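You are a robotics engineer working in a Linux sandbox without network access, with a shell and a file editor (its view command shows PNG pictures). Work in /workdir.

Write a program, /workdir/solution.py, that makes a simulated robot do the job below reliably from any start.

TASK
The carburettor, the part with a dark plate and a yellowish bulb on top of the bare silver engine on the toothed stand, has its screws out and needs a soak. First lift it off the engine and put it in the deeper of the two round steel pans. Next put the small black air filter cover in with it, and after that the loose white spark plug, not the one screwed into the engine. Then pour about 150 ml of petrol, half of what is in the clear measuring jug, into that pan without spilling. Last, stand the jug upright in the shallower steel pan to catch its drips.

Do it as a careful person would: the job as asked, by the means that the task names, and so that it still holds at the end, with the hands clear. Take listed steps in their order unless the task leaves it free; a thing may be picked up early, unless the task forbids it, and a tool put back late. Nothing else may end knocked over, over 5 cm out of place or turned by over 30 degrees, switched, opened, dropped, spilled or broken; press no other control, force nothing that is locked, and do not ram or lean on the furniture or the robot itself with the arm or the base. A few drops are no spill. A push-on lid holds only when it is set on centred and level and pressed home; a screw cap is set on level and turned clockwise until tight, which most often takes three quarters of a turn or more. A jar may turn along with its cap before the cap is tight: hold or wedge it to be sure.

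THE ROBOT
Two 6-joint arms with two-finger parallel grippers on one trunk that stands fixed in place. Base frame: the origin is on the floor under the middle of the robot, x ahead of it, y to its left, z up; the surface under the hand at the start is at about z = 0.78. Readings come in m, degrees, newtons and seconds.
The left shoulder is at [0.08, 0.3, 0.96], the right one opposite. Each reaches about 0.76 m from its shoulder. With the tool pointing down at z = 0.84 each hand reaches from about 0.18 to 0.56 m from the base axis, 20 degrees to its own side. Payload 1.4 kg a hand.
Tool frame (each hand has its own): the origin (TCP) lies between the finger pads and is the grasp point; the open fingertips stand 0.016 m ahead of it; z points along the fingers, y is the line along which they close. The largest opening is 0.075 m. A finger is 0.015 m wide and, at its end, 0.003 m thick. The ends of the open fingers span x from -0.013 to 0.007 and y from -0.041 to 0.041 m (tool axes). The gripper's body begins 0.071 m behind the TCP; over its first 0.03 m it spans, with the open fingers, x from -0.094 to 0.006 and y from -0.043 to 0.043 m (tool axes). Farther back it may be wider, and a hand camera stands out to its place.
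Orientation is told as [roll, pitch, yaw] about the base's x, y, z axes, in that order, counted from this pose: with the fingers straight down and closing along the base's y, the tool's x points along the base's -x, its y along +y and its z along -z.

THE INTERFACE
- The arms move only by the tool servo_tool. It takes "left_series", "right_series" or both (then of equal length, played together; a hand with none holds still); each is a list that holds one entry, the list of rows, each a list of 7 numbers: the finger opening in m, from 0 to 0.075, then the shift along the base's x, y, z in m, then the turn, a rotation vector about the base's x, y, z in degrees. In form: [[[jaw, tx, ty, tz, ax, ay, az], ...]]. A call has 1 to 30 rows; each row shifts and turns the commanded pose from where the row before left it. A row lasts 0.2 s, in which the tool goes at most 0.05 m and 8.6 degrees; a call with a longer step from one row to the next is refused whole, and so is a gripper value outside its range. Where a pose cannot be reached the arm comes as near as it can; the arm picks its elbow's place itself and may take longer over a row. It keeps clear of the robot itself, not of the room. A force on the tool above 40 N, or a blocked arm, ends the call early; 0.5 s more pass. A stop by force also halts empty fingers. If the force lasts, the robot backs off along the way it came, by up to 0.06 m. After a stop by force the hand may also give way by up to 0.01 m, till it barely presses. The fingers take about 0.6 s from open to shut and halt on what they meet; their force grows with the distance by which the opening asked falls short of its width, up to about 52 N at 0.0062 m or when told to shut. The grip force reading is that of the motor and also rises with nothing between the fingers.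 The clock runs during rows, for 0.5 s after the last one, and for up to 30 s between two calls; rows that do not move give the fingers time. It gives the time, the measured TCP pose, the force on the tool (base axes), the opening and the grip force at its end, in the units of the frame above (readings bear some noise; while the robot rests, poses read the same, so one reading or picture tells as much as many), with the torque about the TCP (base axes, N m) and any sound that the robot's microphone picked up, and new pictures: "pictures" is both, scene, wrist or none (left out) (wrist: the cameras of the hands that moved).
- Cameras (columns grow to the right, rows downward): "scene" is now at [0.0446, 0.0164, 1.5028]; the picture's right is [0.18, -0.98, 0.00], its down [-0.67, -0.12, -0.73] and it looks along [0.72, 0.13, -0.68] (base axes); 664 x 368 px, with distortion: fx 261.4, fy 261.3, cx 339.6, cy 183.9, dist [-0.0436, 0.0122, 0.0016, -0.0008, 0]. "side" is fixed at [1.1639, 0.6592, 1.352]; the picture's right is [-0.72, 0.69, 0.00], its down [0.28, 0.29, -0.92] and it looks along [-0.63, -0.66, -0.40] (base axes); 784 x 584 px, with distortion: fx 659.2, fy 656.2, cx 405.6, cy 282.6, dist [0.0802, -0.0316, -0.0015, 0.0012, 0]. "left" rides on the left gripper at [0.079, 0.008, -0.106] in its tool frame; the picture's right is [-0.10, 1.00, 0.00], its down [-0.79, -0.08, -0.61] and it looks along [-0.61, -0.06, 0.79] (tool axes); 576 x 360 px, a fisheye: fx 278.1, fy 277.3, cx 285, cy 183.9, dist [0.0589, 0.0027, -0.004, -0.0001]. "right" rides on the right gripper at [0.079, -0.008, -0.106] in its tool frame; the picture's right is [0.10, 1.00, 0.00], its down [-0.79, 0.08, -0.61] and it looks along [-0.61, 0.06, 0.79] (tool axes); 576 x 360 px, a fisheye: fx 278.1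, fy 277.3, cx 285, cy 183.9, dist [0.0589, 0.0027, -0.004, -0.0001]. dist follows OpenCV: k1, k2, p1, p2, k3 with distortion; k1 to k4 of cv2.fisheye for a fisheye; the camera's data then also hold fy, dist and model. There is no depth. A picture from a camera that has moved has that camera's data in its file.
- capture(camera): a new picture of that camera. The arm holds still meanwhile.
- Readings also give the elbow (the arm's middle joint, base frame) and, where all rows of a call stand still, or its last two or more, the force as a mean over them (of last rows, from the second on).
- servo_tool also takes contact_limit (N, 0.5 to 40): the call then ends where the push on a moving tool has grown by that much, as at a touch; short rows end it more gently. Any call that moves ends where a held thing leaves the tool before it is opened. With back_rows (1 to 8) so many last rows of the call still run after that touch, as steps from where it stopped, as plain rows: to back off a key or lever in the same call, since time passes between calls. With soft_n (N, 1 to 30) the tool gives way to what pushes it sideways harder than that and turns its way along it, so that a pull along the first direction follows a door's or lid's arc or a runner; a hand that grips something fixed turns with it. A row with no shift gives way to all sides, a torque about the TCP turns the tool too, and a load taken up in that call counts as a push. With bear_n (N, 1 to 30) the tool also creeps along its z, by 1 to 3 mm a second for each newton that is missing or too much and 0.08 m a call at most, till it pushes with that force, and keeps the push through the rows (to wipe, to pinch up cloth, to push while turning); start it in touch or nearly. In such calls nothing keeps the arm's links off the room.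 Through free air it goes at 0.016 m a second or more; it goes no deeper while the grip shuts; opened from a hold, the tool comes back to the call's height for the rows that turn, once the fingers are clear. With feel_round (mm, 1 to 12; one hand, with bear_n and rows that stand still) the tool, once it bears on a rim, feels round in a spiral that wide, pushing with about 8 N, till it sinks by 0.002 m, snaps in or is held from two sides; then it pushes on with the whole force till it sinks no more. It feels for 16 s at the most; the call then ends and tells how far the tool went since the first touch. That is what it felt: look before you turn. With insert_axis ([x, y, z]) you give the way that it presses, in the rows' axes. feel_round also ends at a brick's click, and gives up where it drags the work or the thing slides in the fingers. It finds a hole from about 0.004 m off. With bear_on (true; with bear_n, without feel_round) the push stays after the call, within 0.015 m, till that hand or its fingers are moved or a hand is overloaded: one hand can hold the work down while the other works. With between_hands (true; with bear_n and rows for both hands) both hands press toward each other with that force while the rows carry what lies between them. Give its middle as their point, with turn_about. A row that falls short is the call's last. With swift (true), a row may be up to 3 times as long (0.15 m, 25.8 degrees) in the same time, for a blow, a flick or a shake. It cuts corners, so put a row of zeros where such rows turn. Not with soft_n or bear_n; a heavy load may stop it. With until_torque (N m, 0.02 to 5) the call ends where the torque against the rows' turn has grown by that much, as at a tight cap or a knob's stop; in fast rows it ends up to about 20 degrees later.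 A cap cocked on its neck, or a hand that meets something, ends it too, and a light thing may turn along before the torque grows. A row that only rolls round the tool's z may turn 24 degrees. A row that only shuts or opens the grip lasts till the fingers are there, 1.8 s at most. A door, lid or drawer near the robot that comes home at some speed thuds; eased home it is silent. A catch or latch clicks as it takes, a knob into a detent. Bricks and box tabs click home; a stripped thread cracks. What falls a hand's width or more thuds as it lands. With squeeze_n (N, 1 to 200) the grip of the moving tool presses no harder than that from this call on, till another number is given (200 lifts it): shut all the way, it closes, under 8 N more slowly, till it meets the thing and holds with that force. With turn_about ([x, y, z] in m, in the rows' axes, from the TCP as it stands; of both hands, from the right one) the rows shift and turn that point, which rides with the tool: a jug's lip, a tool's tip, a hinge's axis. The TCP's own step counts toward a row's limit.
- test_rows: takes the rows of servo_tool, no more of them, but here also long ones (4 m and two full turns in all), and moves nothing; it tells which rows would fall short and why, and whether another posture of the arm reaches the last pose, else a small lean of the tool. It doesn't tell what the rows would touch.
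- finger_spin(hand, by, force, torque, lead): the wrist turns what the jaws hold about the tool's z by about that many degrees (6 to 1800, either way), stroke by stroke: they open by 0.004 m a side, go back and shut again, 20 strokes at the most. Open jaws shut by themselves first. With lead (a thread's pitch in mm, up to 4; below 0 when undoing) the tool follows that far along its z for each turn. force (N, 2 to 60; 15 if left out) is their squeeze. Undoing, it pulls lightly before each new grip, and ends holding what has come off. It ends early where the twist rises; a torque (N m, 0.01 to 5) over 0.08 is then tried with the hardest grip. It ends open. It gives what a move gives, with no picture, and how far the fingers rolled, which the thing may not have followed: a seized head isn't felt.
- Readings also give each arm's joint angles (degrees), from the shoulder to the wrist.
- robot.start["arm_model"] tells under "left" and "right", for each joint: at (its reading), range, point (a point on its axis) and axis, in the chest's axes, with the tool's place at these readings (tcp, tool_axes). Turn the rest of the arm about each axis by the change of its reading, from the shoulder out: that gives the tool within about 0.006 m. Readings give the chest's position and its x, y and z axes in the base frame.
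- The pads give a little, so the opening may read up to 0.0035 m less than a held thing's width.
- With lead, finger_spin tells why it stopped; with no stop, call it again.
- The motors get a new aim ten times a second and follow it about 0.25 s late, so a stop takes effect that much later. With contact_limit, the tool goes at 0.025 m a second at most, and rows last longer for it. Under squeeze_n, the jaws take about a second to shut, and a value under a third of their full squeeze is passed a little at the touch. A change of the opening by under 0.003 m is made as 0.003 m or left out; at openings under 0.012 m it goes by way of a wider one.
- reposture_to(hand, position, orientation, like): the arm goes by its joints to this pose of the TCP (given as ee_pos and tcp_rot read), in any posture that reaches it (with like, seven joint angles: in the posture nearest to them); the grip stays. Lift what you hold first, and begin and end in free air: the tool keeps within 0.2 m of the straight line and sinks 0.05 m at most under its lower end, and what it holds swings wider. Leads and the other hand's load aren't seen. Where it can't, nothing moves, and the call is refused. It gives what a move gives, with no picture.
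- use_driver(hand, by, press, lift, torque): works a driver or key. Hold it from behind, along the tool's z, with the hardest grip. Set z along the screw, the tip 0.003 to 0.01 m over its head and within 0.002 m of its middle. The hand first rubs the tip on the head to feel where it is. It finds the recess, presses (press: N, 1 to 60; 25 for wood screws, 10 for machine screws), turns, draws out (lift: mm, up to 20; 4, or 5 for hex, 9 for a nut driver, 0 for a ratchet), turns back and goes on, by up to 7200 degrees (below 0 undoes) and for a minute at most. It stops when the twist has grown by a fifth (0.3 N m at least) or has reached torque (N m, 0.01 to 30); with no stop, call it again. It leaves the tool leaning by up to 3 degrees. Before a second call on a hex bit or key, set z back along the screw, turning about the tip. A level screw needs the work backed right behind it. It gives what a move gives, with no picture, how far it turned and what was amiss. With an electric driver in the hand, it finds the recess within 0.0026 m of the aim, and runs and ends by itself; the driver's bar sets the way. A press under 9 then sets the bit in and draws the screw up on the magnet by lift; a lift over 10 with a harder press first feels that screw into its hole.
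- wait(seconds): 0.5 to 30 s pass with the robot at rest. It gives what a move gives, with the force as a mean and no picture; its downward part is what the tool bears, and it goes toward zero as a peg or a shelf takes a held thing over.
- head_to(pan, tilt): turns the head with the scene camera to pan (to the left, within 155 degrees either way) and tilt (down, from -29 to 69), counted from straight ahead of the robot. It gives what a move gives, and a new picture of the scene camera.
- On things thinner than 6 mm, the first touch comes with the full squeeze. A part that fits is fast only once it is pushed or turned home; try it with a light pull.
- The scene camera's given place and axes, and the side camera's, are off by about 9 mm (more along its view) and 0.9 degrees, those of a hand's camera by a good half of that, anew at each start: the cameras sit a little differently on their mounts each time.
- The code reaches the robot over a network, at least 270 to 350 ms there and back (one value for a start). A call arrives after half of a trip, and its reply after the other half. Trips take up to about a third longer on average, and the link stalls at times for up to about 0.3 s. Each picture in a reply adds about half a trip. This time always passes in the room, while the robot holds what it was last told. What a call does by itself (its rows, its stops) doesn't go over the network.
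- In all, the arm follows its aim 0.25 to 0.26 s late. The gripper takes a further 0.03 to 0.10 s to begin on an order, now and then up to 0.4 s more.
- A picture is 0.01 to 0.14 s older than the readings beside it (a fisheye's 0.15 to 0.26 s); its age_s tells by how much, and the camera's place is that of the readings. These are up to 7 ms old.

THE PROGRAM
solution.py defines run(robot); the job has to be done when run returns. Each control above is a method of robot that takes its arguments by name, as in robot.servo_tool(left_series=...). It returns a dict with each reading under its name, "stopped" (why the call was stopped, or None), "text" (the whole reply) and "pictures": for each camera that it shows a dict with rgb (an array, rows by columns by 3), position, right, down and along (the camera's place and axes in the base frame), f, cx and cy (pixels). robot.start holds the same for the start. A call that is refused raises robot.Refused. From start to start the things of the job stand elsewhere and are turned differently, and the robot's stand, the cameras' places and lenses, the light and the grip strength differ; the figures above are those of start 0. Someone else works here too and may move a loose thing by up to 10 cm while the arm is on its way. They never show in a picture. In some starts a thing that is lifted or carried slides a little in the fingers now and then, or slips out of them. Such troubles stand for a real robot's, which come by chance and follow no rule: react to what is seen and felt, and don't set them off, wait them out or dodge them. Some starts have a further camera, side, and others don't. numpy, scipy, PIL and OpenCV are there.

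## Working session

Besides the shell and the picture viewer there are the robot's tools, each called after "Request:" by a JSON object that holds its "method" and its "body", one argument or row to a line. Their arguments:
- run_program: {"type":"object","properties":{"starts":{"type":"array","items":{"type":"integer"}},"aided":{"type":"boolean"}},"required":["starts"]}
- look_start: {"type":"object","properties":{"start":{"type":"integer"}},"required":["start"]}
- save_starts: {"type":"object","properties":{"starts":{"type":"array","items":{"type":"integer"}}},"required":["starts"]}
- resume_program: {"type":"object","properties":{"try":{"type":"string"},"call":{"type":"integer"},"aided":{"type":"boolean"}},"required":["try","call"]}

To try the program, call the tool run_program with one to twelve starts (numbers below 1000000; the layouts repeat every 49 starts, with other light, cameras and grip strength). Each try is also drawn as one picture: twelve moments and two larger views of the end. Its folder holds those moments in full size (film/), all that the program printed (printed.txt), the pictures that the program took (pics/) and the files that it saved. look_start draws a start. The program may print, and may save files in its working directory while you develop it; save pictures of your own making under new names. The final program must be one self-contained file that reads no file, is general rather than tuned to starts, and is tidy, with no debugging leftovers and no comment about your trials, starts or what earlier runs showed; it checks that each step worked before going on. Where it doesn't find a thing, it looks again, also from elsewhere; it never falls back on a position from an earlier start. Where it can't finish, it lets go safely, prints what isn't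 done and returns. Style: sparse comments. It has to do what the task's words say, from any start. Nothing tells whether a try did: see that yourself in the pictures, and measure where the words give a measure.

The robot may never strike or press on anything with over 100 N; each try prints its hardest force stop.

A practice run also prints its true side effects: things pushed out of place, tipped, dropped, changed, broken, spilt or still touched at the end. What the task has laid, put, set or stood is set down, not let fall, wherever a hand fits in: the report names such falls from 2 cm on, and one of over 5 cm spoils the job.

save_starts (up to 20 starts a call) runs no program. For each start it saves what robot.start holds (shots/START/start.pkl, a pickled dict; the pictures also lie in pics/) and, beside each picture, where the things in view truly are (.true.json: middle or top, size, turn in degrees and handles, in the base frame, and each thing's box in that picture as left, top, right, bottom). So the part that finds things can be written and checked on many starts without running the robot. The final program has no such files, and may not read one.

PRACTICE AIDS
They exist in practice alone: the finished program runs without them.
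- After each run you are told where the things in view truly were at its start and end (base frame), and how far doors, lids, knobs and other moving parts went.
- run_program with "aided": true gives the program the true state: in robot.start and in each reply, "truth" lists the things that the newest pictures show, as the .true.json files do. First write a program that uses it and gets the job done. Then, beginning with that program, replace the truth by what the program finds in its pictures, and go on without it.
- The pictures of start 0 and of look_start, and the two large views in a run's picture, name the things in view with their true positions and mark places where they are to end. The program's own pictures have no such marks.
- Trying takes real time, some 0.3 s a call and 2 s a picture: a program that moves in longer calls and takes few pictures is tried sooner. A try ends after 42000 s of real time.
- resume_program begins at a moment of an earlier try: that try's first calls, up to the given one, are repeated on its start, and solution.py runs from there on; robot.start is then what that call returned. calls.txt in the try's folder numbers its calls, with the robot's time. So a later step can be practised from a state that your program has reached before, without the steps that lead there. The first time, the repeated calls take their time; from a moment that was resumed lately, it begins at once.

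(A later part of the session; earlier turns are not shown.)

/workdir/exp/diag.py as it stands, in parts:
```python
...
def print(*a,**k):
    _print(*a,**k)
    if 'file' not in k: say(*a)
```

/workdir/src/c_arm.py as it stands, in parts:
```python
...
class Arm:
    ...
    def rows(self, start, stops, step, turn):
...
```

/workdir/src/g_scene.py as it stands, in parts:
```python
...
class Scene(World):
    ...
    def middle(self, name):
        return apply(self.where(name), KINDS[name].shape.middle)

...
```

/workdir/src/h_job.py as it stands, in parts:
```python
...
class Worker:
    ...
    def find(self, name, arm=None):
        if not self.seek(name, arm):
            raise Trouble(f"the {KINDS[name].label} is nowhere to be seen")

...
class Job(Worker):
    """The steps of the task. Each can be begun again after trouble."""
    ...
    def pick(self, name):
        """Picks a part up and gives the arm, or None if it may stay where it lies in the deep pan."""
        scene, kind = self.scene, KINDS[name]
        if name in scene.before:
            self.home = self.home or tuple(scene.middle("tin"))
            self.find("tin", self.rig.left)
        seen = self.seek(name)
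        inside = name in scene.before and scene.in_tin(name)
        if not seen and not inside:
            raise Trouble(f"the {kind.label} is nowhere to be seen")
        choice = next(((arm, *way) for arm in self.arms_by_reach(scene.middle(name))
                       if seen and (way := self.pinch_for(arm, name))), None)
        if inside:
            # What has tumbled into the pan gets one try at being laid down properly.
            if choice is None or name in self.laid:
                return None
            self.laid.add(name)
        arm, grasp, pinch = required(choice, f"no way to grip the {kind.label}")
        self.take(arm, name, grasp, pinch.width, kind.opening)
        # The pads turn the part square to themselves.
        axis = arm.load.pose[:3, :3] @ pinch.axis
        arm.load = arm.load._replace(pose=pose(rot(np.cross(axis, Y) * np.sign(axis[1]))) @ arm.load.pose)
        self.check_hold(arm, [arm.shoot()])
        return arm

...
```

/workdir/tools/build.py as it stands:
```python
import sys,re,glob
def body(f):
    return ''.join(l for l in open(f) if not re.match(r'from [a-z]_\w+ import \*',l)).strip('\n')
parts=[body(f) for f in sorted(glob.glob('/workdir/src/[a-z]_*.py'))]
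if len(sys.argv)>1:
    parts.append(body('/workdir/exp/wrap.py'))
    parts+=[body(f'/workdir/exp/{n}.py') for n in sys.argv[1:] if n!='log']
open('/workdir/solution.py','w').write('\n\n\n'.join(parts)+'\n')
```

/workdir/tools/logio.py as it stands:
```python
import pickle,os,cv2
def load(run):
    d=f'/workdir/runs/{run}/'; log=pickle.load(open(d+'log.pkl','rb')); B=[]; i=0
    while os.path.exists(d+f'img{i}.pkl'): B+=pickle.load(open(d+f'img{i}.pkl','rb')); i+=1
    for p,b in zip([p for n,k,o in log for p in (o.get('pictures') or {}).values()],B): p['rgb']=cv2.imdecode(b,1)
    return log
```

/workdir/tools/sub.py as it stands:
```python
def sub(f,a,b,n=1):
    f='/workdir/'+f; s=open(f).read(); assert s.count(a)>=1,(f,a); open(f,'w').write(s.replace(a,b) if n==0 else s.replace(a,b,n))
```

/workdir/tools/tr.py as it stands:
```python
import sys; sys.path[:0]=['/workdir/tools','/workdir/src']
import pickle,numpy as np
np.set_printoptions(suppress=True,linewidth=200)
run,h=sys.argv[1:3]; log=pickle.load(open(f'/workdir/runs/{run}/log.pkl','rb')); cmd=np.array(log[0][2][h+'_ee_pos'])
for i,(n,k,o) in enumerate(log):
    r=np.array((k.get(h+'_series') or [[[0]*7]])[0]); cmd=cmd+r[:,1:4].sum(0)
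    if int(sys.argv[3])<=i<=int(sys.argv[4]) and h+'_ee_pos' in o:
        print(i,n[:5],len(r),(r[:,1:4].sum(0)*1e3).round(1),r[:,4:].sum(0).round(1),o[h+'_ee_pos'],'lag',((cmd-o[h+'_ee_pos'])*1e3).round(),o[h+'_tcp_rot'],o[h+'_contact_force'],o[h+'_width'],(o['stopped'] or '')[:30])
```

```bash
cd /workdir; python tools/tr.py 033_start403 right 215 224; python - <<'E'
import sys; sys.path[:0]=['/workdir/tools']
import re,cv2,numpy as np,pickle,glob
from logio import load
log=load('033_start403')
cv2.imwrite('/workdir/v/m.png',np.hstack([log[i][2]['pictures']['right']['rgb'][...,::-1] for i in (217,219,221)]))
for d in sorted(glob.glob('/workdir/runs/0*/log.pkl')):
    try: log=pickle.load(open(d,'rb'))
    except Exception: continue
    last={}
    for i,(n,k,o) in enumerate(log):
        for t in o.get('truth') or []:
            if t['name'] in('screw dish','steel wash tin'):
                c=np.array(t['centre'])
                if t['name'] in last and np.linalg.norm(c-last[t['name']])>0.02: print(d.split('/')[3],i,t['name'],((c-last[t['name']])*1e3).round())
                last[t['name']]=c
E
```

```text
215 servo 30 [292.2  96.4 -41.5] [-12.2  -3.1  21.8] [0.4782, -0.4185, 0.9856] lag [ 3. -1. -0.] [-4.6, -27.6, -36.7] [-6.8, 0.4, -2.6] 0.075 
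216 servo 27 [101.8 363.8 -92.2] [ -2.7 -14.7  20.1] [0.582, -0.0571, 0.8973] lag [ 1.  1. -4.] [1.2, -42.1, -20.3] [1.2, -0.3, 0.3] 0.075 
218 servo 11 [ 47.6 -78.7  -3.7] [ 2.1  7.2 35.1] [0.6293, -0.1336, 0.8921] lag [ 2. -1. -3.] [1.4, -35.9, 14.2] [-14.3, -4.1, -2.0] 0.075 
220 servo 14 [ 19.1 -73.5 -30.1] [ 11.1 -13.1  34.8] [0.6509, -0.2069, 0.8629] lag [-1. -1. -3.] [3.5, -51.5, 47.9] [1.9, 0.0, 2.4] 0.075 
222 servo 30 [-196.9 -266.6  153.3] [  6.   21.1 -53.7] [0.4577, -0.4747, 1.0102] lag [-4. -0.  3.] [14.5, -36.0, -13.9] [2.7, 0.1, 0.3] 0.075 
223 servo 21 [-266.   -39.8   11. ] [  3.1  23.  -51.4] [0.1912, -0.5162, 1.0242] lag [-4.  2. -0.] [2.1, -16.4, -60.1] [0.8, -1.9, 2.0] 0.075 
224 head_ 1 [0. 0. 0.] [0 0 0] [0.1913, -0.5162, 1.0242] lag [-4.  2. -0.] [2.1, -16.4, -60.1] [1.3, -0.9, 0.9] 0.075 
007_start30 65 steel wash tin [-26.  -6.   0.]
007_start30 82 steel wash tin [-37.  84. -12.]
017_start5 46 steel wash tin [-35.  28.   0.]
018_start19 77 steel wash tin [-36. -66.   0.]
018_start26 80 steel wash tin [ 30. -61.   0.]
019_start25 45 steel wash tin [-24. -86.   0.]
020_start57 80 steel wash tin [  2. -25.   0.]
020_start76 55 screw dish [  7. -49.   0.]
020_start76 56 screw dish [  5. -35.   0.]
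025_start253 245 screw dish [38. 56.  0.]
026_start303 200 screw dish [-34. -54.   0.]
026_start306 197 screw dish [ 47. -51.   0.]
033_start403 220 screw dish [-52.  -9.   0.]
033_start405 141 steel wash tin [11. 59.  4.]
033_start406 137 steel wash tin [ -9. -82.   3.]
033_start407 241 steel wash tin [25. 26. -3.]
033_start408 177 steel wash tin [-17. -55.   5.]
```

View /workdir/v/m.png

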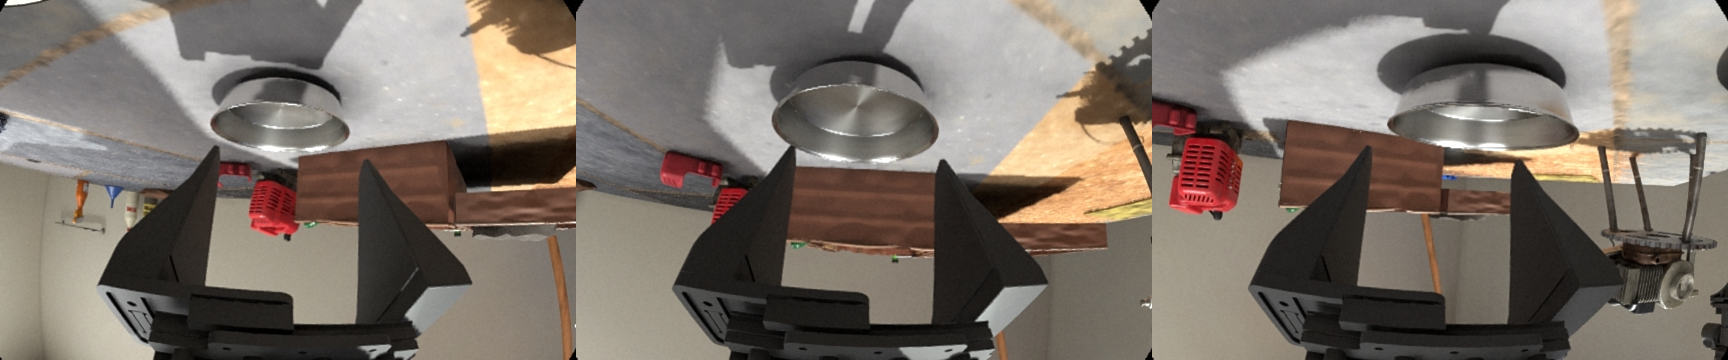

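```bash
cd /workdir; python - <<'E'
import numpy as np,pickle,glob
N=0
for d in sorted(glob.glob('/workdir/runs/0*/log.pkl')):
    if int(d.split('/')[3][:3])<16: continue
    try: log=pickle.load(open(d,'rb'))
    except Exception: continue
    last={}; N+=1; dmin={}; done=set()
    for i,(n,k,o) in enumerate(log):
        for name,c in last.items():
            if 'left_ee_pos' in o: dmin[name]=min(dmin.get(name,9),*[np.linalg.norm(c-o[h+'_ee_pos']) for h in('left','right')])
        for t in o.get('truth') or []:
            m=t['name']; c=np.array(t['centre']) if 'centre' in t else None
            if m in('screw dish','steel wash tin','measuring jug','air filter cover','new spark plug') and m not in done:
                if m in last and np.linalg.norm(c-last[m])>0.004:
                    done.add(m)
                    if np.linalg.norm(c-last[m])>0.025 and abs(c[2]-last[m][2])<0.003: print(d.split('/')[3],i,m,((c-last[m])*1e3).round(),'nearest hand so far %.3f'%dmin[m])
                last[m]=c
print(N)
E
```

```text
016_start12 79 air filter cover [-62.  43.   0.] nearest hand so far 0.091
016_start15 88 air filter cover [ 79. -42.   0.] nearest hand so far 0.039
017_start9 125 air filter cover [ 11. -58.   1.] nearest hand so far 0.057
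018_start18 135 air filter cover [ 27. -13.   0.] nearest hand so far 0.012
018_start19 77 steel wash tin [-36. -66.   0.] nearest hand so far 0.141
018_start26 80 steel wash tin [ 30. -61.   0.] nearest hand so far 0.139
019_start25 45 steel wash tin [-24. -86.   0.] nearest hand so far 0.138
020_start57 80 steel wash tin [  2. -25.   0.] nearest hand so far 0.136
023_start115 103 air filter cover [77.  7.  0.] nearest hand so far 0.097
023_start127 159 air filter cover [58. 29.  0.] nearest hand so far 0.057
024_start234 113 air filter cover [61. -7.  0.] nearest hand so far 0.060
025_start253 245 screw dish [38. 56.  0.] nearest hand so far 0.138
025_start256 111 air filter cover [ 50. -10.   0.] nearest hand so far 0.070
025_start266 115 air filter cover [-22.  88.   0.] nearest hand so far 0.098
026_start296 106 air filter cover [30. 82.  0.] nearest hand so far 0.094
026_start303 200 screw dish [-34. -54.   0.] nearest hand so far 0.136
026_start306 197 screw dish [ 47. -51.   0.] nearest hand so far 0.131
026_start317 106 air filter cover [ 18. -54.   0.] nearest hand so far 0.059
033_start403 220 screw dish [-52.  -9.   0.] nearest hand so far 0.137
88
```

```bash
cd /workdir; grep -h "dropping" runs/018_start19/diag.txt runs/018_start26/diag.txt runs/020_start57/diag.txt | head -4; cat > /tmp/ed.py <<'E'
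import sys; sys.path[:0]=['/workdir/tools']
from sub import sub
h='src/h_job.py'
sub(h,'''            self.home = self.home or tuple(scene.middle("tin"))
            self.find("tin", self.rig.left)
''','''            was = tuple(scene.middle("tin"))
            self.find("tin", self.rig.left)
            if math.dist(was, scene.middle("tin")) > 0.015:
                self.home = self.home or was
''')
E
python /tmp/ed.py; sed -n '/def pick/,/def lies_in_tin/p' src/h_job.py; cat src/b_calib.py | sed -n '/def learn/,/^    def [a-z_]*(self/p'
```

```text
[79] dropping carb [0.458 0.14  1.113]
[199] dropping cover [0.518 0.378 0.852]
[302] dropping plug [0.407 0.308 0.84 ]
    def pick(self, name):
        """Picks a part up and gives the arm, or None if it may stay where it lies in the deep pan."""
        scene, kind = self.scene, KINDS[name]
        if name in scene.before:
            was = tuple(scene.middle("tin"))
            self.find("tin", self.rig.left)
            if math.dist(was, scene.middle("tin")) > 0.015:
                self.home = self.home or was
        seen = self.seek(name)
        inside = name in scene.before and scene.in_tin(name)
        if not seen and not inside:
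            raise Trouble(f"the {kind.label} is nowhere to be seen")
        choice = next(((arm, *way) for arm in self.arms_by_reach(scene.middle(name))
                       if seen and (way := self.pinch_for(arm, name))), None)
        if inside:
            # What has tumbled into the pan gets one try at being laid down properly.
            if choice is None or name in self.laid:
                return None
            self.laid.add(name)
        arm, grasp, pinch = required(choice, f"no way to grip the {kind.label}")
        self.take(arm, name, grasp, pinch.width, kind.opening)
        # The pads turn the part square to themselves.
        axis = arm.load.pose[:3, :3] @ pinch.axis
        arm.load = arm.load._replace(pose=pose(rot(np.cross(axis, Y) * np.sign(axis[1]))) @ arm.load.pose)
        self.check_hold(arm, [arm.shoot()])
        return arm

    def transfer(self, name):
        arm = next((arm for arm in self.rig.arms if arm.load), None) or self.pick(name)
        if arm is None:
            return
        if not any(self.lower_into(arm, "tin", self.berth, 0.07, short) for short in (0.012, 0.03)):
            raise Trouble("something is in the way over the deep pan")
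        self.release(arm, self.slack(arm))
        self.laid.add(name)
        self.withdraw(arm, 0.07, rises=[1])
        if not self.lies_in_tin(arm, name):
            raise Trouble(f"the {KINDS[name].label} has not stayed in the deep pan")

    def restore_pan(self):
        """Moves the deep pan back to where it stood before a falling part knocked it."""
        self.finish()
        self.find("tin")
        shift = (self.home - self.scene.middle("tin")) * (1, 1, 0)
        ways = [(500 * short, shift - short * unit(shift), 0) for short in (0, 0.01, 0.02)]
        if any(self.move_by_rim(arm, "tin", ring(0.079, 0.048, n=24), ways) for arm in self.arms_by_reach(self.home)):
            self.find("tin")
        if self.pan_astray():
            raise Trouble("the deep pan is not back in its place")

    def pan_astray(self):
        return self.home and math.dist(self.home, self.scene.middle("tin")) > 0.03

    def put_in_pan(self, name):
        self.transfer(name)
        if self.pan_astray() and self.attempt(self.restore_pan, 2):
            self.attempt(self.recover, 1)
            self.attempt(self.finish, 2)

    def lies_in_tin(self, arm, name):
    def learn(self, shots):
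        """Improves one arm's model with further pictures."""
        side = shots[0].side
        for shot in shots:
            self.link(shot, 0.002, 0.016)
        good = [shot for shot in shots if self.refine(shot, give=4.0) > 35]
        if good:
            self.shots[side] = self.shots[side][:6] + (self.shots[side][6:] + good)[-18:]
            self.adjust([side], (4, 1.5), free_head=False)
        for shot in shots:
            self.refine(shot)
```

```bash
cd /workdir; cat > /tmp/c1.py <<'E'
import numpy as np,pickle,glob
np.set_printoptions(suppress=True,linewidth=200)
for d in sorted(glob.glob('/workdir/runs/0*/log.pkl')):
    r=d.split('/')[3]
    if int(r[:3])<16: continue
    try: log=pickle.load(open(d,'rb'))
    except Exception: continue
    tr={}; c0=None; held=False; rows=[]; out=''; drop=None
    for i,(n,k,o) in enumerate(log):
        for t in o.get('truth') or []: tr[t['name']]=t
        if c0 is None and 'carburettor' in tr: c0=np.array(tr['carburettor']['centre'])
        if drop and n=='head_to' or drop and i==len(log)-1:
            t=tr['carburettor']; print(r,drop,'-> lands',((t['centre']-c0)*1e3).round(),'tilt',t['tilt'],'tin',((tr['steel wash tin']['centre']-c0)*1e3).round()[:2]); break
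        if drop: continue
        R=np.array((k.get('left_series') or [[]])[0])
        if len(R) and R[0,0]==0 and not held: held=True; p0=np.array(o['left_ee_pos']); t0=o['time']
        if held and len(R):
            if (o.get('stopped') and 'left the tool' in o['stopped']) or (R[0,0]>0 and R[-1,0]==0):
                drop=('real' if o.get('stopped') else 'dev',((o['left_ee_pos']-p0)*1e3).round().tolist(),round(o['time']-t0,1))
            elif R[0,0]>0 and np.linalg.norm(o['left_ee_pos']-p0)>0.1:
                if int(r[:3])>=26:
                    P=np.cumsum(np.vstack(rows)[:,1:4],0); D=np.hypot(*P[:,:2].T)
                    print('   ',r,[(P[np.argmax(D>x)]*1e3).round().astype(int).tolist() for x in (.05,.1,.15,.2)])
                break
            rows.append(R)
E
python /tmp/c1.py
```

```text
016_start8 ('real', [-4.0, 0.0, 31.0], 4.8) -> lands [ -99. -263. -247.] tilt 0 tin [ -92. -261.]
018_start19 ('dev', [-49.0, -147.0, -0.0], 15.6) -> lands [  28. -348. -251.] tilt 180 tin [ -82. -417.]
018_start20 ('dev', [1.0, 0.0, 19.0], 5.6) -> lands [-3. -1.  0.] tilt 0 tin [-123. -307.]
018_start24 ('real', [-124.0, -361.0, -163.0], 21.2) -> lands [-117. -346. -247.] tilt 0 tin [-132. -357.]
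018_start26 ('dev', [5.0, -50.0, 45.0], 13.9) -> lands [ -63. -267. -231.] tilt 28 tin [ -22. -356.]
018_start28 ('real', [-2.0, 2.0, 39.0], 4.9) -> lands [-41.  17. -22.] tilt 37 tin [   5. -307.]
019_start19 ('dev', [-61.0, -150.0, -5.0], 17.4) -> lands [ -332. -1571. -1031.] tilt 180 tin [ -46. -351.]
019_start20 ('dev', [-1.0, -0.0, 22.0], 5.4) -> lands [-6. -1.  0.] tilt 0 tin [-123. -307.]
019_start26 ('dev', [25.0, -49.0, 38.0], 16.9) -> lands [  7. -23.   0.] tilt 0 tin [ -52. -295.]
020_start50 ('dev', [-48.0, -89.0, 40.0], 15.7) -> lands [  70.  -50. -251.] tilt 0 tin [-137. -307.]
020_start52 ('dev', [12.0, -120.0, 19.0], 16.9) -> lands [ 196. -172. -251.] tilt 180 tin [ -66. -306.]
020_start53 ('dev', [-38.0, -166.0, -22.0], 17.0) -> lands [ -62. -253. -247.] tilt 180 tin [ -55. -236.]
020_start56 ('dev', [-118.0, -135.0, -133.0], 18.4) -> lands [-252. -189. -252.] tilt 32 tin [ -12. -249.]
020_start57 ('dev', [-60.0, -74.0, 59.0], 15.4) -> lands [-132.    8. -251.] tilt 180 tin [ -90. -286.]
020_start60 ('dev', [-11.0, -111.0, 22.0], 16.1) -> lands [ 103. -279. -238.] tilt 163 tin [-101. -304.]
020_start73 ('dev', [14.0, -169.0, 42.0], 17.4) -> lands [  63. -282. -251.] tilt 0 tin [-133. -358.]
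023_start116 ('dev', [-51.0, -287.0, -155.0], 17.6) -> lands [ -46. -251. -251.] tilt 0 tin [-106. -349.]
023_start119 ('dev', [-56.0, -163.0, -38.0], 13.8) -> lands [-383. -127. -976.] tilt 69 tin [-125. -252.]
023_start127 ('dev', [-45.0, -252.0, -100.0], 27.5) -> lands [ -58. -240. -234.] tilt 28 tin [ -60. -277.]
025_start249 ('real', [-2.0, -78.0, 43.0], 11.7) -> lands [-1645. -1213. -1031.] tilt 0 tin [ -56. -238.]
025_start269 ('real', [17.0, -115.0, 53.0], 11.9) -> lands [ 137. -167. -251.] tilt 0 tin [-133. -358.]
    026_start294 [[-13, -59, 53], [-26, -97, 55], [-33, -149, 20], [-45, -202, -43]]
    026_start296 [[17, -53, 55], [-17, -105, 13], [-38, -152, -29], [-68, -196, -71]]
    026_start299 [[-12, -57, 36], [-27, -98, 25], [-55, -150, 10], [-40, -197, -38]]
    026_start303 [[17, -53, 54], [-5, -106, 30], [-30, -156, 1], [-46, -202, -49]]
    026_start306 [[5, -56, 45], [-15, -113, 20], [-50, -151, -11], [-59, -198, -68]]
    026_start313 [[14, -59, 37], [18, -110, 26], [17, -150, 16], [-32, -199, -31]]
    026_start314 [[5, -56, 45], [-13, -114, 26], [-45, -153, 2], [-82, -188, -21]]
    026_start317 [[7, -50, 50], [-11, -101, 33], [-53, -146, 3], [-24, -204, -71]]
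    026_start319 [[-5, -58, 38], [-14, -102, 29], [-29, -157, 9], [-34, -204, -36]]
    026_start320 [[25, -49, 41], [25, -99, 29], [-51, -146, -8], [-75, -186, -74]]
    033_start403 [[-4, -52, 39], [-15, -105, 29], [-25, -153, 10], [-18, -204, -66]]
    033_start405 [[21, -47, 59], [13, -100, 36], [-22, -153, -8], [-76, -185, -85]]
    033_start406 [[5, -61, 43], [-4, -105, 22], [-40, -154, -42], [-89, -192, -101]]
    033_start407 [[13, -53, 42], [-7, -108, 20], [-56, -146, -15], [-47, -203, -96]]
    033_start408 [[26, -56, 40], [26, -105, 26], [-18, -151, -11], [-42, -198, -87]]
```

```bash
cd /workdir; cat >> exp/drop.py <<'E'
if DROP.get('only')=='carb':
    def _nop(s): s.full=s.left_over=0
    Job.pour=Job.stand_jug=_nop; _pip3=Job.put_in_pan
    Job.put_in_pan=lambda s,n:_pip3(s,n) if n=='carb' else None
E
python - <<'E'
import json
json.dump({str(k):{'only':'carb','carb':16+i%5} for i,k in enumerate([409,410,411,412,413,415,416,417,418,419])},open('/workdir/drops.json','w'))
E
python tools/build.py diag drop
```

```text
(no output)
```

Request:
{"method": "run_program", "body": {
  "starts": [409,410,411,412,413,415,416,417,418,419],
  "aided": true
}}

```text
start 409: the program ran to its end; ended at 631 s after 187 calls; force stops 0; side effects: none; picture: runs/034_start409/film.png
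truly, at the start (base frame, m): carburettor middle [0.512, 0.174, 1.049], turned -125.0 degrees; steel wash tin middle [0.483, -0.073, 0.809], turned 68.0 degrees; air filter cover middle [0.486, 0.351, 0.793], turned -165.0 degrees; new spark plug middle [0.35, 0.284, 0.789], turned -90.0 degrees; measuring jug middle [0.385, -0.363, 0.852], turned 90.0 degrees; screw dish middle [0.725, -0.252, 0.801], turned 57.0 degrees; starter cup middle [0.491, 0.187, 0.982], turned to 0.0 degrees (shut 0.0, open 360.0); sprocket engine stand middle [0.507, 0.165, 0.85], turned -90.0 degrees; bare engine middle [0.506, 0.18, 0.985], turned -125.0 degrees; choke lever middle [0.483, 0.198, 1.059], turned to 0.0 degrees (shut 0.0, open 40.0); intake block middle [0.517, 0.159, 1.021], turned -125.0 degrees; primer bulb middle [0.499, 0.133, 1.046], slid to -0.0 (shut 0.0, open 0.006); stop switch wire middle [0.589, 0.237, 0.992]; throttle lever middle [0.531, 0.138, 1.046], turned to -0.0 degrees (shut 0.0, open 60.0); spark plug middle [0.571, 0.113, 0.97], turned -125.0 degrees; oily cotton rag middle [0.612, -0.638, 0.794]
truly, at the end (base frame, m): carburettor middle [0.482, -0.069, 0.802], turned -8.0 degrees; steel wash tin middle [0.483, -0.073, 0.809], turned 68.0 degrees; air filter cover middle [0.486, 0.351, 0.793], turned -165.0 degrees; new spark plug middle [0.35, 0.284, 0.789], turned -90.0 degrees; measuring jug middle [0.385, -0.363, 0.852], turned 90.0 degrees; screw dish middle [0.725, -0.252, 0.801], turned 57.0 degrees
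truly, parts that move: starter cup turns from 0 (shut) to 360 (open) degrees: 0 at the start, 0 to 0 on the way, 0 at the end; choke lever turns from 0 (shut) to 40 (open) degrees: 0 at the start, 0 to 0.6 on the way, 0.6 at the end; primer bulb slides from 0 (shut) to 6 (open) mm: -0 at the start, -0 to -0 on the way, -0 at the end; throttle lever turns from 0 (shut) to 60 (open) degrees: -0 at the start, -0 to -0 on the way, -0 at the end; toolbox hasp turns from 186 (shut) to 0 (open) degrees: -0 at the start, -0 to -0 on the way, -0 at the end
{'only': 'carb', 'carb': 16}
Trouble: DEV DROP
Done; poured about 0 of 0 ml.
cpu 191 real 1073

start 410: the program ran to its end; ended at 3223 s after 573 calls; force stops 0; side effects: carburettor on the floor; picture: runs/034_start410/film.png
truly, at the start (base frame, m): carburettor middle [0.462, 0.174, 1.049], turned -125.0 degrees; steel wash tin middle [0.359, -0.167, 0.809], turned 175.0 degrees; air filter cover middle [0.485, 0.343, 0.793], turned 132.0 degrees; new spark plug middle [0.3, 0.284, 0.789], turned -90.0 degrees; measuring jug middle [0.381, -0.373, 0.852], turned 44.0 degrees; screw dish middle [0.612, -0.28, 0.801], turned -46.0 degrees; sprocket engine stand middle [0.457, 0.165, 0.85], turned -90.0 degrees; starter cup middle [0.441, 0.187, 0.982], turned to 0.0 degrees (shut 0.0, open 360.0); bare engine middle [0.456, 0.18, 0.985], turned -125.0 degrees; choke lever middle [0.433, 0.198, 1.059], turned to 0.0 degrees (shut 0.0, open 40.0); intake block middle [0.467, 0.159, 1.021], turned -125.0 degrees; stop switch wire middle [0.539, 0.237, 0.992]; primer bulb middle [0.449, 0.133, 1.046], slid to -0.0 (shut 0.0, open 0.006); throttle lever middle [0.481, 0.138, 1.046], turned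 to -0.0 degrees (shut 0.0, open 60.0); spark plug middle [0.521, 0.113, 0.97], turned -125.0 degrees; oily cotton rag middle [0.562, -0.638, 0.794]
truly, at the end (base frame, m): carburettor middle [-0.533, -0.075, 0.018], turned 81.0 degrees; steel wash tin middle [0.359, -0.167, 0.809], turned 175.0 degrees; air filter cover middle [0.485, 0.343, 0.793], turned 132.0 degrees; new spark plug middle [0.3, 0.284, 0.789], turned -90.0 degrees; measuring jug middle [0.381, -0.373, 0.852], turned 44.0 degrees; screw dish middle [0.612, -0.28, 0.801], turned -46.0 degrees; starter cup middle [0.441, 0.187, 0.982], turned to 0.0 degrees (shut 0.0, open 360.0); bare engine middle [0.456, 0.18, 0.985], turned -125.0 degrees
truly, parts that move: starter cup turns from 0 (shut) to 360 (open) degrees: 0 at the start, 0 to 0 on the way, 0 at the end; choke lever turns from 0 (shut) to 40 (open) degrees: 0 at the start, 0 to 0.3 on the way, 0.3 at the end; primer bulb slides from 0 (shut) to 6 (open) mm: -0 at the start, -0 to -0 on the way, -0 at the end; throttle lever turns from 0 (shut) to 60 (open) degrees: -0 at the start, -0 to -0 on the way, -0 at the end; toolbox hasp turns from 186 (shut) to 0 (open) degrees: -0 at the start, -0 to -0 on the way, -0 at the end; toolbox lid turns from 0 (shut) to 180 (open) degrees: 180 at the start, 180 to 180 on the way, 180 at the end
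{'only': 'carb', 'carb': 17}
   [88] stopped: stopped in row 7 (left hand): the held thing left the tool; the commanded pose is now the measured one
Trouble: stopped in row 7 (left hand): the held thing left the tool; the commanded pose is now the measured one
Trouble: the carburettor is nowhere to be seen
Trouble: the carburettor is nowhere to be seen
Trouble: the carburettor is nowhere to be seen
Trouble: the carburettor is nowhere to be seen
Trouble: the carburettor is nowhere to be seen
Not done (the carburettor is nowhere to be seen): put the carburettor in the deep pan; put the air filter cover in the deep pan; put the spark plug in the deep pan; pour the petrol; stand the jug in the shallow pan
cpu 1489 real 4463

start 411: the program ran to its end; ended at 3210 s after 556 calls; force stops 0; side effects: carburettor was dropped, not set down; carburettor was let fall 22 cm into its place; picture: runs/034_start411/film.png
truly, at the start (base frame, m): carburettor middle [0.462, 0.174, 1.049], turned -125.0 degrees; steel wash tin middle [0.416, -0.177, 0.809], turned -82.0 degrees; air filter cover middle [0.354, 0.46, 0.793], turned 38.0 degrees; new spark plug middle [0.3, 0.284, 0.789], turned -90.0 degrees; measuring jug middle [0.462, -0.401, 0.852], turned 73.0 degrees; screw dish middle [0.649, -0.09, 0.801], turned 100.0 degrees; sprocket engine stand middle [0.457, 0.165, 0.85], turned -90.0 degrees; starter cup middle [0.441, 0.187, 0.982], turned to 0.0 degrees (shut 0.0, open 360.0); bare engine middle [0.456, 0.18, 0.985], turned -125.0 degrees; choke lever middle [0.433, 0.198, 1.059], turned to 0.0 degrees (shut 0.0, open 40.0); intake block middle [0.467, 0.159, 1.021], turned -125.0 degrees; stop switch wire middle [0.539, 0.237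, 0.992]; primer bulb middle [0.449, 0.133, 1.046], slid to -0.0 (shut 0.0, open 0.006); throttle lever middle [0.481, 0.138, 1.046], turned to -0.0 degrees (shut 0.0, open 60.0); spark plug middle [0.521, 0.113, 0.97], turned -125.0 degrees; oily cotton rag middle [0.562, -0.638, 0.794]
truly, at the end (base frame, m): carburettor middle [0.422, -0.102, 0.82], turned 34.0 degrees; steel wash tin middle [0.403, -0.207, 0.809], turned -79.0 degrees; air filter cover middle [0.354, 0.46, 0.793], turned 38.0 degrees; new spark plug middle [0.3, 0.284, 0.789], turned -90.0 degrees; measuring jug middle [0.462, -0.401, 0.852], turned 73.0 degrees; screw dish middle [0.649, -0.09, 0.801], turned 100.0 degrees; starter cup middle [0.441, 0.187, 0.982], turned to 0.0 degrees (shut 0.0, open 360.0); bare engine middle [0.456, 0.18, 0.985], turned -125.0 degrees
truly, parts that move: starter cup turns from 0 (shut) to 360 (open) degrees: 0 at the start, 0 to 0 on the way, 0 at the end; choke lever turns from 0 (shut) to 40 (open) degrees: 0 at the start, 0 to 0 on the way, 0 at the end; primer bulb slides from 0 (shut) to 6 (open) mm: -0 at the start, -0 to 0.2 on the way, 0.1 at the end; throttle lever turns from 0 (shut) to 60 (open) degrees: -0 at the start, -0 to -0 on the way, -0 at the end; toolbox hasp turns from 186 (shut) to 0 (open) degrees: -0 at the start, -0 to -0 on the way, -0 at the end; toolbox lid turns from 0 (shut) to 180 (open) degrees: 180 at the start, 180 to 180 on the way, 180 at the end
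{'only': 'carb', 'carb': 18}
Trouble: DEV DROP
Trouble: the carburettor is nowhere to be seen
Trouble: the carburettor is nowhere to be seen
Trouble: the carburettor is nowhere to be seen
Trouble: the carburettor is not where it was
Trouble: the carburettor is nowhere to be seen
Not done (the carburettor is nowhere to be seen): put the carburettor in the deep pan; put the air filter cover in the deep pan; put the spark plug in the deep pan; pour the petrol; stand the jug in the shallow pan
cpu 1643 real 4536

start 412: the program ran to its end; ended at 502 s after 161 calls; force stops 0; side effects: none; picture: runs/034_start412/film.png
truly, at the start (base frame, m): carburettor middle [0.512, 0.174, 1.049], turned -125.0 degrees; steel wash tin middle [0.389, -0.133, 0.809], turned 129.0 degrees; air filter cover middle [0.544, 0.391, 0.793], turned -165.0 degrees; new spark plug middle [0.35, 0.284, 0.789], turned -90.0 degrees; measuring jug middle [0.526, -0.444, 0.852], turned -125.0 degrees; screw dish middle [0.748, -0.246, 0.801], turned 88.0 degrees; starter cup middle [0.491, 0.187, 0.982], turned to 0.0 degrees (shut 0.0, open 360.0); sprocket engine stand middle [0.507, 0.165, 0.85], turned -90.0 degrees; bare engine middle [0.506, 0.18, 0.985], turned -125.0 degrees; choke lever middle [0.483, 0.198, 1.059], turned to 0.0 degrees (shut 0.0, open 40.0); intake block middle [0.517, 0.159, 1.021], turned -125.0 degrees; primer bulb middle [0.499, 0.133, 1.046], slid to -0.0 (shut 0.0, open 0.006); stop switch wire middle [0.589, 0.237, 0.992]; throttle lever middle [0.531, 0.138, 1.046], turned to -0.0 degrees (shut 0.0, open 60.0); spark plug middle [0.571, 0.113, 0.97], turned -125.0 degrees; oily cotton rag middle [0.612, -0.638, 0.794]
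truly, at the end (base frame, m): carburettor middle [0.405, -0.121, 0.806], turned -151.0 degrees; steel wash tin middle [0.387, -0.134, 0.809], turned 130.0 degrees; air filter cover middle [0.544, 0.391, 0.793], turned -165.0 degrees; new spark plug middle [0.35, 0.284, 0.789], turned -90.0 degrees; measuring jug middle [0.526, -0.444, 0.852], turned -125.0 degrees; screw dish middle [0.748, -0.246, 0.801], turned 88.0 degrees
truly, parts that move: starter cup turns from 0 (shut) to 360 (open) degrees: 0 at the start, 0 to 0 on the way, 0 at the end; choke lever turns from 0 (shut) to 40 (open) degrees: 0 at the start, 0 to 0.1 on the way, 0.1 at the end; primer bulb slides from 0 (shut) to 6 (open) mm: -0 at the start, -0 to -0 on the way, -0 at the end; throttle lever turns from 0 (shut) to 60 (open) degrees: -0 at the start, -0 to -0 on the way, -0 at the end
{'only': 'carb', 'carb': 19}
Trouble: DEV DROP
Done; poured about 0 of 0 ml.
cpu 125 real 834

start 413: the program ran to its end; ended at 475 s after 152 calls; force stops 0; side effects: none; picture: runs/034_start413/film.png
truly, at the start (base frame, m): carburettor middle [0.562, 0.124, 1.049], turned -125.0 degrees; steel wash tin middle [0.437, -0.128, 0.809], turned 66.0 degrees; air filter cover middle [0.611, 0.338, 0.793], turned 51.0 degrees; new spark plug middle [0.4, 0.234, 0.789], turned -90.0 degrees; measuring jug middle [0.423, -0.386, 0.852], turned 26.0 degrees; screw dish middle [0.685, -0.14, 0.801], turned 79.0 degrees; starter cup middle [0.541, 0.137, 0.982], turned to 0.0 degrees (shut 0.0, open 360.0); sprocket engine stand middle [0.557, 0.115, 0.85], turned -90.0 degrees; bare engine middle [0.556, 0.13, 0.985], turned -125.0 degrees; choke lever middle [0.533, 0.148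, 1.059], turned to 0.0 degrees (shut 0.0, open 40.0); stop switch wire middle [0.639, 0.187, 0.992]; intake block middle [0.567, 0.109, 1.021], turned -125.0 degrees; primer bulb middle [0.549, 0.083, 1.046], slid to -0.0 (shut 0.0, open 0.006); throttle lever middle [0.581, 0.088, 1.046], turned to -0.0 degrees (shut 0.0, open 60.0); spark plug middle [0.621, 0.063, 0.97], turned -125.0 degrees
truly, at the end (base frame, m): carburettor middle [0.424, -0.14, 0.802], turned -82.0 degrees; steel wash tin middle [0.418, -0.14, 0.809], turned 62.0 degrees; air filter cover middle [0.611, 0.338, 0.793], turned 51.0 degrees; new spark plug middle [0.4, 0.234, 0.789], turned -90.0 degrees; measuring jug middle [0.423, -0.386, 0.852], turned 26.0 degrees; screw dish middle [0.685, -0.14, 0.801], turned 79.0 degrees
truly, parts that move: starter cup turns from 0 (shut) to 360 (open) degrees: 0 at the start, 0 to 0 on the way, 0 at the end; choke lever turns from 0 (shut) to 40 (open) degrees: 0 at the start, 0 to 0 on the way, 0 at the end; primer bulb slides from 0 (shut) to 6 (open) mm: -0 at the start, -0 to -0 on the way, -0 at the end; throttle lever turns from 0 (shut) to 60 (open) degrees: -0 at the start, -0 to -0 on the way, -0 at the end
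{'only': 'carb', 'carb': 20}
Trouble: DEV DROP
Done; poured about 0 of 0 ml.
cpu 104 real 729

start 415: the program ran to its end; ended at 573 s after 201 calls; force stops 0; side effects: wash tin was pushed out of place; picture: runs/034_start415/film.png
truly, at the start (base frame, m): carburettor middle [0.462, 0.174, 1.049], turned -125.0 degrees; steel wash tin middle [0.344, -0.1, 0.809], turned 107.0 degrees; air filter cover middle [0.3, 0.43, 0.793], turned 153.0 degrees; new spark plug middle [0.3, 0.284, 0.789], turned -90.0 degrees; measuring jug middle [0.388, -0.455, 0.852], turned -115.0 degrees; screw dish middle [0.627, -0.102, 0.801], turned 97.0 degrees; sprocket engine stand middle [0.457, 0.165, 0.85], turned -90.0 degrees; starter cup middle [0.441, 0.187, 0.982], turned to 0.0 degrees (shut 0.0, open 360.0); bare engine middle [0.456, 0.18, 0.985], turned -125.0 degrees; choke lever middle [0.433, 0.198, 1.059], turned to 0.0 degrees (shut 0.0, open 40.0); intake block middle [0.467, 0.159, 1.021], turned -125.0 degrees; stop switch wire middle [0.539, 0.237, 0.992]; primer bulb middle [0.449, 0.133, 1.046], slid to -0.0 (shut 0.0, open 0.006); throttle lever middle [0.481, 0.138, 1.046], turned to -0.0 degrees (shut 0.0, open 60.0); spark plug middle [0.521, 0.113, 0.97], turned -125.0 degrees; oily cotton rag middle [0.562, -0.638, 0.794]
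truly, at the end (base frame, m): carburettor middle [0.349, -0.086, 0.802], turned -179.0 degrees; steel wash tin middle [0.351, -0.092, 0.809], turned 70.0 degrees; air filter cover middle [0.3, 0.43, 0.793], turned 153.0 degrees; new spark plug middle [0.3, 0.284, 0.789], turned -90.0 degrees; measuring jug middle [0.388, -0.455, 0.852], turned -115.0 degrees; screw dish middle [0.627, -0.102, 0.801], turned 97.0 degrees; starter cup middle [0.442, 0.187, 0.982], turned to 0.0 degrees (shut 0.0, open 360.0); bare engine middle [0.456, 0.18, 0.985], turned -125.0 degrees
truly, parts that move: starter cup turns from 0 (shut) to 360 (open) degrees: 0 at the start, 0 to 0 on the way, 0 at the end; choke lever turns from 0 (shut) to 40 (open) degrees: 0 at the start, 0 to 0.2 on the way, 0.2 at the end; primer bulb slides from 0 (shut) to 6 (open) mm: -0 at the start, -0 to -0 on the way, -0 at the end; throttle lever turns from 0 (shut) to 60 (open) degrees: -0 at the start, -0 to -0 on the way, -0 at the end; toolbox hasp turns from 186 (shut) to 0 (open) degrees: -0 at the start, -0 to -0 on the way, -0 at the end
{'only': 'carb', 'carb': 16}
Trouble: DEV DROP
Done; poured about 0 of 0 ml.
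cpu 121 real 867

start 416: the program ran to its end; ended at 4247 s after 773 calls; force stops 0; side effects: none; picture: runs/034_start416/film.png
truly, at the start (base frame, m): carburettor middle [0.462, 0.174, 1.049], turned -125.0 degrees; steel wash tin middle [0.329, -0.184, 0.809], turned 25.0 degrees; air filter cover middle [0.382, 0.419, 0.793], turned 38.0 degrees; new spark plug middle [0.3, 0.284, 0.789], turned -90.0 degrees; measuring jug middle [0.503, -0.44, 0.852], turned -135.0 degrees; screw dish middle [0.662, -0.112, 0.801], turned 114.0 degrees; sprocket engine stand middle [0.457, 0.165, 0.85], turned -90.0 degrees; starter cup middle [0.441, 0.187, 0.982], turned to 0.0 degrees (shut 0.0, open 360.0); bare engine middle [0.456, 0.18, 0.985], turned -125.0 degrees; choke lever middle [0.433, 0.198, 1.059], turned to 0.0 degrees (shut 0.0, open 40.0); intake block middle [0.467, 0.159, 1.021], turned -125.0 degrees; stop switch wire middle [0.539, 0.237, 0.992]; primer bulb middle [0.449, 0.133, 1.046], slid to -0.0 (shut 0.0, open 0.006); throttle lever middle [0.481, 0.138, 1.046], turned to -0.0 degrees (shut 0.0, open 60.0); spark plug middle [0.521, 0.113, 0.97], turned -125.0 degrees; oily cotton rag middle [0.562, -0.638, 0.794]
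truly, at the end (base frame, m): carburettor middle [0.418, -0.097, 0.798], turned 93.0 degrees; steel wash tin middle [0.329, -0.184, 0.809], turned 25.0 degrees; air filter cover middle [0.382, 0.419, 0.793], turned 38.0 degrees; new spark plug middle [0.3, 0.284, 0.789], turned -90.0 degrees; measuring jug middle [0.503, -0.44, 0.852], turned -135.0 degrees; screw dish middle [0.662, -0.112, 0.801], turned 114.0 degrees; starter cup middle [0.441, 0.187, 0.982], turned to 0.0 degrees (shut 0.0, open 360.0); bare engine middle [0.456, 0.18, 0.985], turned -125.0 degrees
truly, parts that move: starter cup turns from 0 (shut) to 360 (open) degrees: 0 at the start, 0 to 0 on the way, 0 at the end; choke lever turns from 0 (shut) to 40 (open) degrees: 0 at the start, 0 to 0 on the way, 0 at the end; primer bulb slides from 0 (shut) to 6 (open) mm: -0 at the start, -0 to -0 on the way, -0 at the end; throttle lever turns from 0 (shut) to 60 (open) degrees: -0 at the start, -0 to -0 on the way, -0 at the end; toolbox hasp turns from 186 (shut) to 0 (open) degrees: -0 at the start, -0 to -0 on the way, -0 at the end; toolbox lid turns from 0 (shut) to 180 (open) degrees: 180 at the start, 180 to 180 on the way, 180 at the end
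{'only': 'carb', 'carb': 17}
Trouble: DEV DROP
Trouble: the carburettor is nowhere to be seen
Trouble: the carburettor is nowhere to be seen
Trouble: the carburettor is nowhere to be seen
Trouble: the carburettor is nowhere to be seen
Trouble: the carburettor is nowhere to be seen
Not done (the carburettor is nowhere to be seen): put the carburettor in the deep pan; put the air filter cover in the deep pan; put the spark plug in the deep pan; pour the petrol; stand the jug in the shallow pan
cpu 1810 real 5330

start 417: the program ran to its end; ended at 631 s after 204 calls; force stops 0; side effects: none; picture: runs/034_start417/film.png
truly, at the start (base frame, m): carburettor middle [0.512, 0.174, 1.049], turned -125.0 degrees; steel wash tin middle [0.429, -0.155, 0.809], turned 179.0 degrees; air filter cover middle [0.364, 0.392, 0.793], turned -76.0 degrees; new spark plug middle [0.35, 0.284, 0.789], turned -90.0 degrees; measuring jug middle [0.52, -0.403, 0.852], turned -144.0 degrees; screw dish middle [0.747, -0.253, 0.801], turned 2.0 degrees; starter cup middle [0.491, 0.187, 0.982], turned to 0.0 degrees (shut 0.0, open 360.0); sprocket engine stand middle [0.507, 0.165, 0.85], turned -90.0 degrees; bare engine middle [0.506, 0.18, 0.985], turned -125.0 degrees; choke lever middle [0.483, 0.198, 1.059], turned to 0.0 degrees (shut 0.0, open 40.0); intake block middle [0.517, 0.159, 1.021], turned -125.0 degrees; primer bulb middle [0.499, 0.133, 1.046], slid to -0.0 (shut 0.0, open 0.006); stop switch wire middle [0.589, 0.237, 0.992]; throttle lever middle [0.531, 0.138, 1.046], turned to -0.0 degrees (shut 0.0, open 60.0); spark plug middle [0.571, 0.113, 0.97], turned -125.0 degrees; oily cotton rag middle [0.612, -0.638, 0.794]
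truly, at the end (base frame, m): carburettor middle [0.442, -0.153, 0.802], turned 0.0 degrees; steel wash tin middle [0.436, -0.162, 0.809], turned 156.0 degrees; air filter cover middle [0.364, 0.392, 0.793], turned -76.0 degrees; new spark plug middle [0.35, 0.284, 0.789], turned -90.0 degrees; measuring jug middle [0.52, -0.403, 0.852], turned -144.0 degrees; screw dish middle [0.747, -0.253, 0.801], turned 2.0 degrees
truly, parts that move: starter cup turns from 0 (shut) to 360 (open) degrees: 0 at the start, 0 to 0 on the way, 0 at the end; choke lever turns from 0 (shut) to 40 (open) degrees: 0 at the start, 0 to 0 on the way, 0 at the end; primer bulb slides from 0 (shut) to 6 (open) mm: -0 at the start, -0 to -0 on the way, -0 at the end; throttle lever turns from 0 (shut) to 60 (open) degrees: -0 at the start, -0 to -0 on the way, -0 at the end
{'only': 'carb', 'carb': 18}
Trouble: DEV DROP
Done; poured about 0 of 0 ml.
cpu 155 real 1016

start 418: the program ran to its end; ended at 468 s after 150 calls; force stops 0; side effects: none; picture: runs/034_start418/film.png
truly, at the start (base frame, m): carburettor middle [0.462, 0.174, 1.049], turned -125.0 degrees; steel wash tin middle [0.41, -0.121, 0.809], turned -179.0 degrees; air filter cover middle [0.428, 0.374, 0.793], turned -165.0 degrees; new spark plug middle [0.3, 0.284, 0.789], turned -90.0 degrees; measuring jug middle [0.34, -0.408, 0.852], turned 7.0 degrees; screw dish middle [0.675, -0.071, 0.801], turned -37.0 degrees; sprocket engine stand middle [0.457, 0.165, 0.85], turned -90.0 degrees; starter cup middle [0.441, 0.187, 0.982], turned to 0.0 degrees (shut 0.0, open 360.0); bare engine middle [0.456, 0.18, 0.985], turned -125.0 degrees; choke lever middle [0.433, 0.198,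 1.059], turned to 0.0 degrees (shut 0.0, open 40.0); intake block middle [0.467, 0.159, 1.021], turned -125.0 degrees; stop switch wire middle [0.539, 0.237, 0.992]; primer bulb middle [0.449, 0.133, 1.046], slid to -0.0 (shut 0.0, open 0.006); throttle lever middle [0.481, 0.138, 1.046], turned to -0.0 degrees (shut 0.0, open 60.0); spark plug middle [0.521, 0.113, 0.97], turned -125.0 degrees; oily cotton rag middle [0.562, -0.638, 0.794]
truly, at the end (base frame, m): carburettor middle [0.418, -0.123, 0.802], turned -70.0 degrees; steel wash tin middle [0.41, -0.121, 0.809], turned -179.0 degrees; air filter cover middle [0.428, 0.374, 0.793], turned -165.0 degrees; new spark plug middle [0.3, 0.284, 0.789], turned -90.0 degrees; measuring jug middle [0.34, -0.408, 0.852], turned 7.0 degrees; screw dish middle [0.675, -0.071, 0.801], turned -37.0 degrees; starter cup middle [0.441, 0.187, 0.982], turned to 0.0 degrees (shut 0.0, open 360.0); bare engine middle [0.456, 0.18, 0.985], turned -125.0 degrees
truly, parts that move: starter cup turns from 0 (shut) to 360 (open) degrees: 0 at the start, 0 to 0 on the way, 0 at the end; choke lever turns from 0 (shut) to 40 (open) degrees: 0 at the start, 0 to 0.1 on the way, 0.1 at the end; primer bulb slides from 0 (shut) to 6 (open) mm: -0 at the start, -0 to -0 on the way, -0 at the end; throttle lever turns from 0 (shut) to 60 (open) degrees: -0 at the start, -0 to -0 on the way, -0 at the end; toolbox hasp turns from 186 (shut) to 0 (open) degrees: -0 at the start, -0 to -0 on the way, -0 at the end
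{'only': 'carb', 'carb': 19}
Trouble: DEV DROP
Done; poured about 0 of 0 ml.
cpu 108 real 793

start 419: the program ran to its end; ended at 855 s after 231 calls; force stops 0; side effects: none; picture: runs/034_start419/film.png
truly, at the start (base frame, m): carburettor middle [0.562, 0.174, 1.049], turned -125.0 degrees; steel wash tin middle [0.445, -0.08, 0.809], turned -163.0 degrees; air filter cover middle [0.517, 0.374, 0.793], turned 95.0 degrees; new spark plug middle [0.4, 0.284, 0.789], turned -90.0 degrees; measuring jug middle [0.55, -0.387, 0.852], turned 91.0 degrees; screw dish middle [0.737, -0.303, 0.801], turned 67.0 degrees; sprocket engine stand middle [0.557, 0.165, 0.85], turned -90.0 degrees; starter cup middle [0.541, 0.187, 0.982], turned to 0.0 degrees (shut 0.0, open 360.0); bare engine middle [0.556, 0.18, 0.985], turned -125.0 degrees; choke lever middle [0.533, 0.198, 1.059], turned to 0.0 degrees (shut 0.0, open 40.0); intake block middle [0.567, 0.159, 1.021], turned -125.0 degrees; stop switch wire middle [0.639, 0.237, 0.992]; primer bulb middle [0.549, 0.133, 1.046], slid to -0.0 (shut 0.0, open 0.006); throttle lever middle [0.581, 0.138, 1.046], turned to -0.0 degrees (shut 0.0, open 60.0); spark plug middle [0.621, 0.113, 0.97], turned -125.0 degrees; oily cotton rag middle [0.662, -0.638, 0.794]
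truly, at the end (base frame, m): carburettor middle [0.438, -0.129, 0.802], turned 97.0 degrees; steel wash tin middle [0.444, -0.13, 0.809], turned -166.0 degrees; air filter cover middle [0.517, 0.374, 0.793], turned 95.0 degrees; new spark plug middle [0.4, 0.284, 0.789], turned -90.0 degrees; measuring jug middle [0.55, -0.387, 0.852], turned 91.0 degrees; screw dish middle [0.737, -0.303, 0.801], turned 67.0 degrees
truly, parts that move: starter cup turns from 0 (shut) to 360 (open) degrees: 0 at the start, 0 to 0 on the way, 0 at the end; choke lever turns from 0 (shut) to 40 (open) degrees: 0 at the start, 0 to 0 on the way, 0 at the end; primer bulb slides from 0 (shut) to 6 (open) mm: -0 at the start, -0 to -0 on the way, -0 at the end; throttle lever turns from 0 (shut) to 60 (open) degrees: -0 at the start, -0 to 0.2 on the way, -0 at the end
{'only': 'carb', 'carb': 20}
Trouble: DEV DROP
Done; poured about 0 of 0 ml.
cpu 300 real 1303
```

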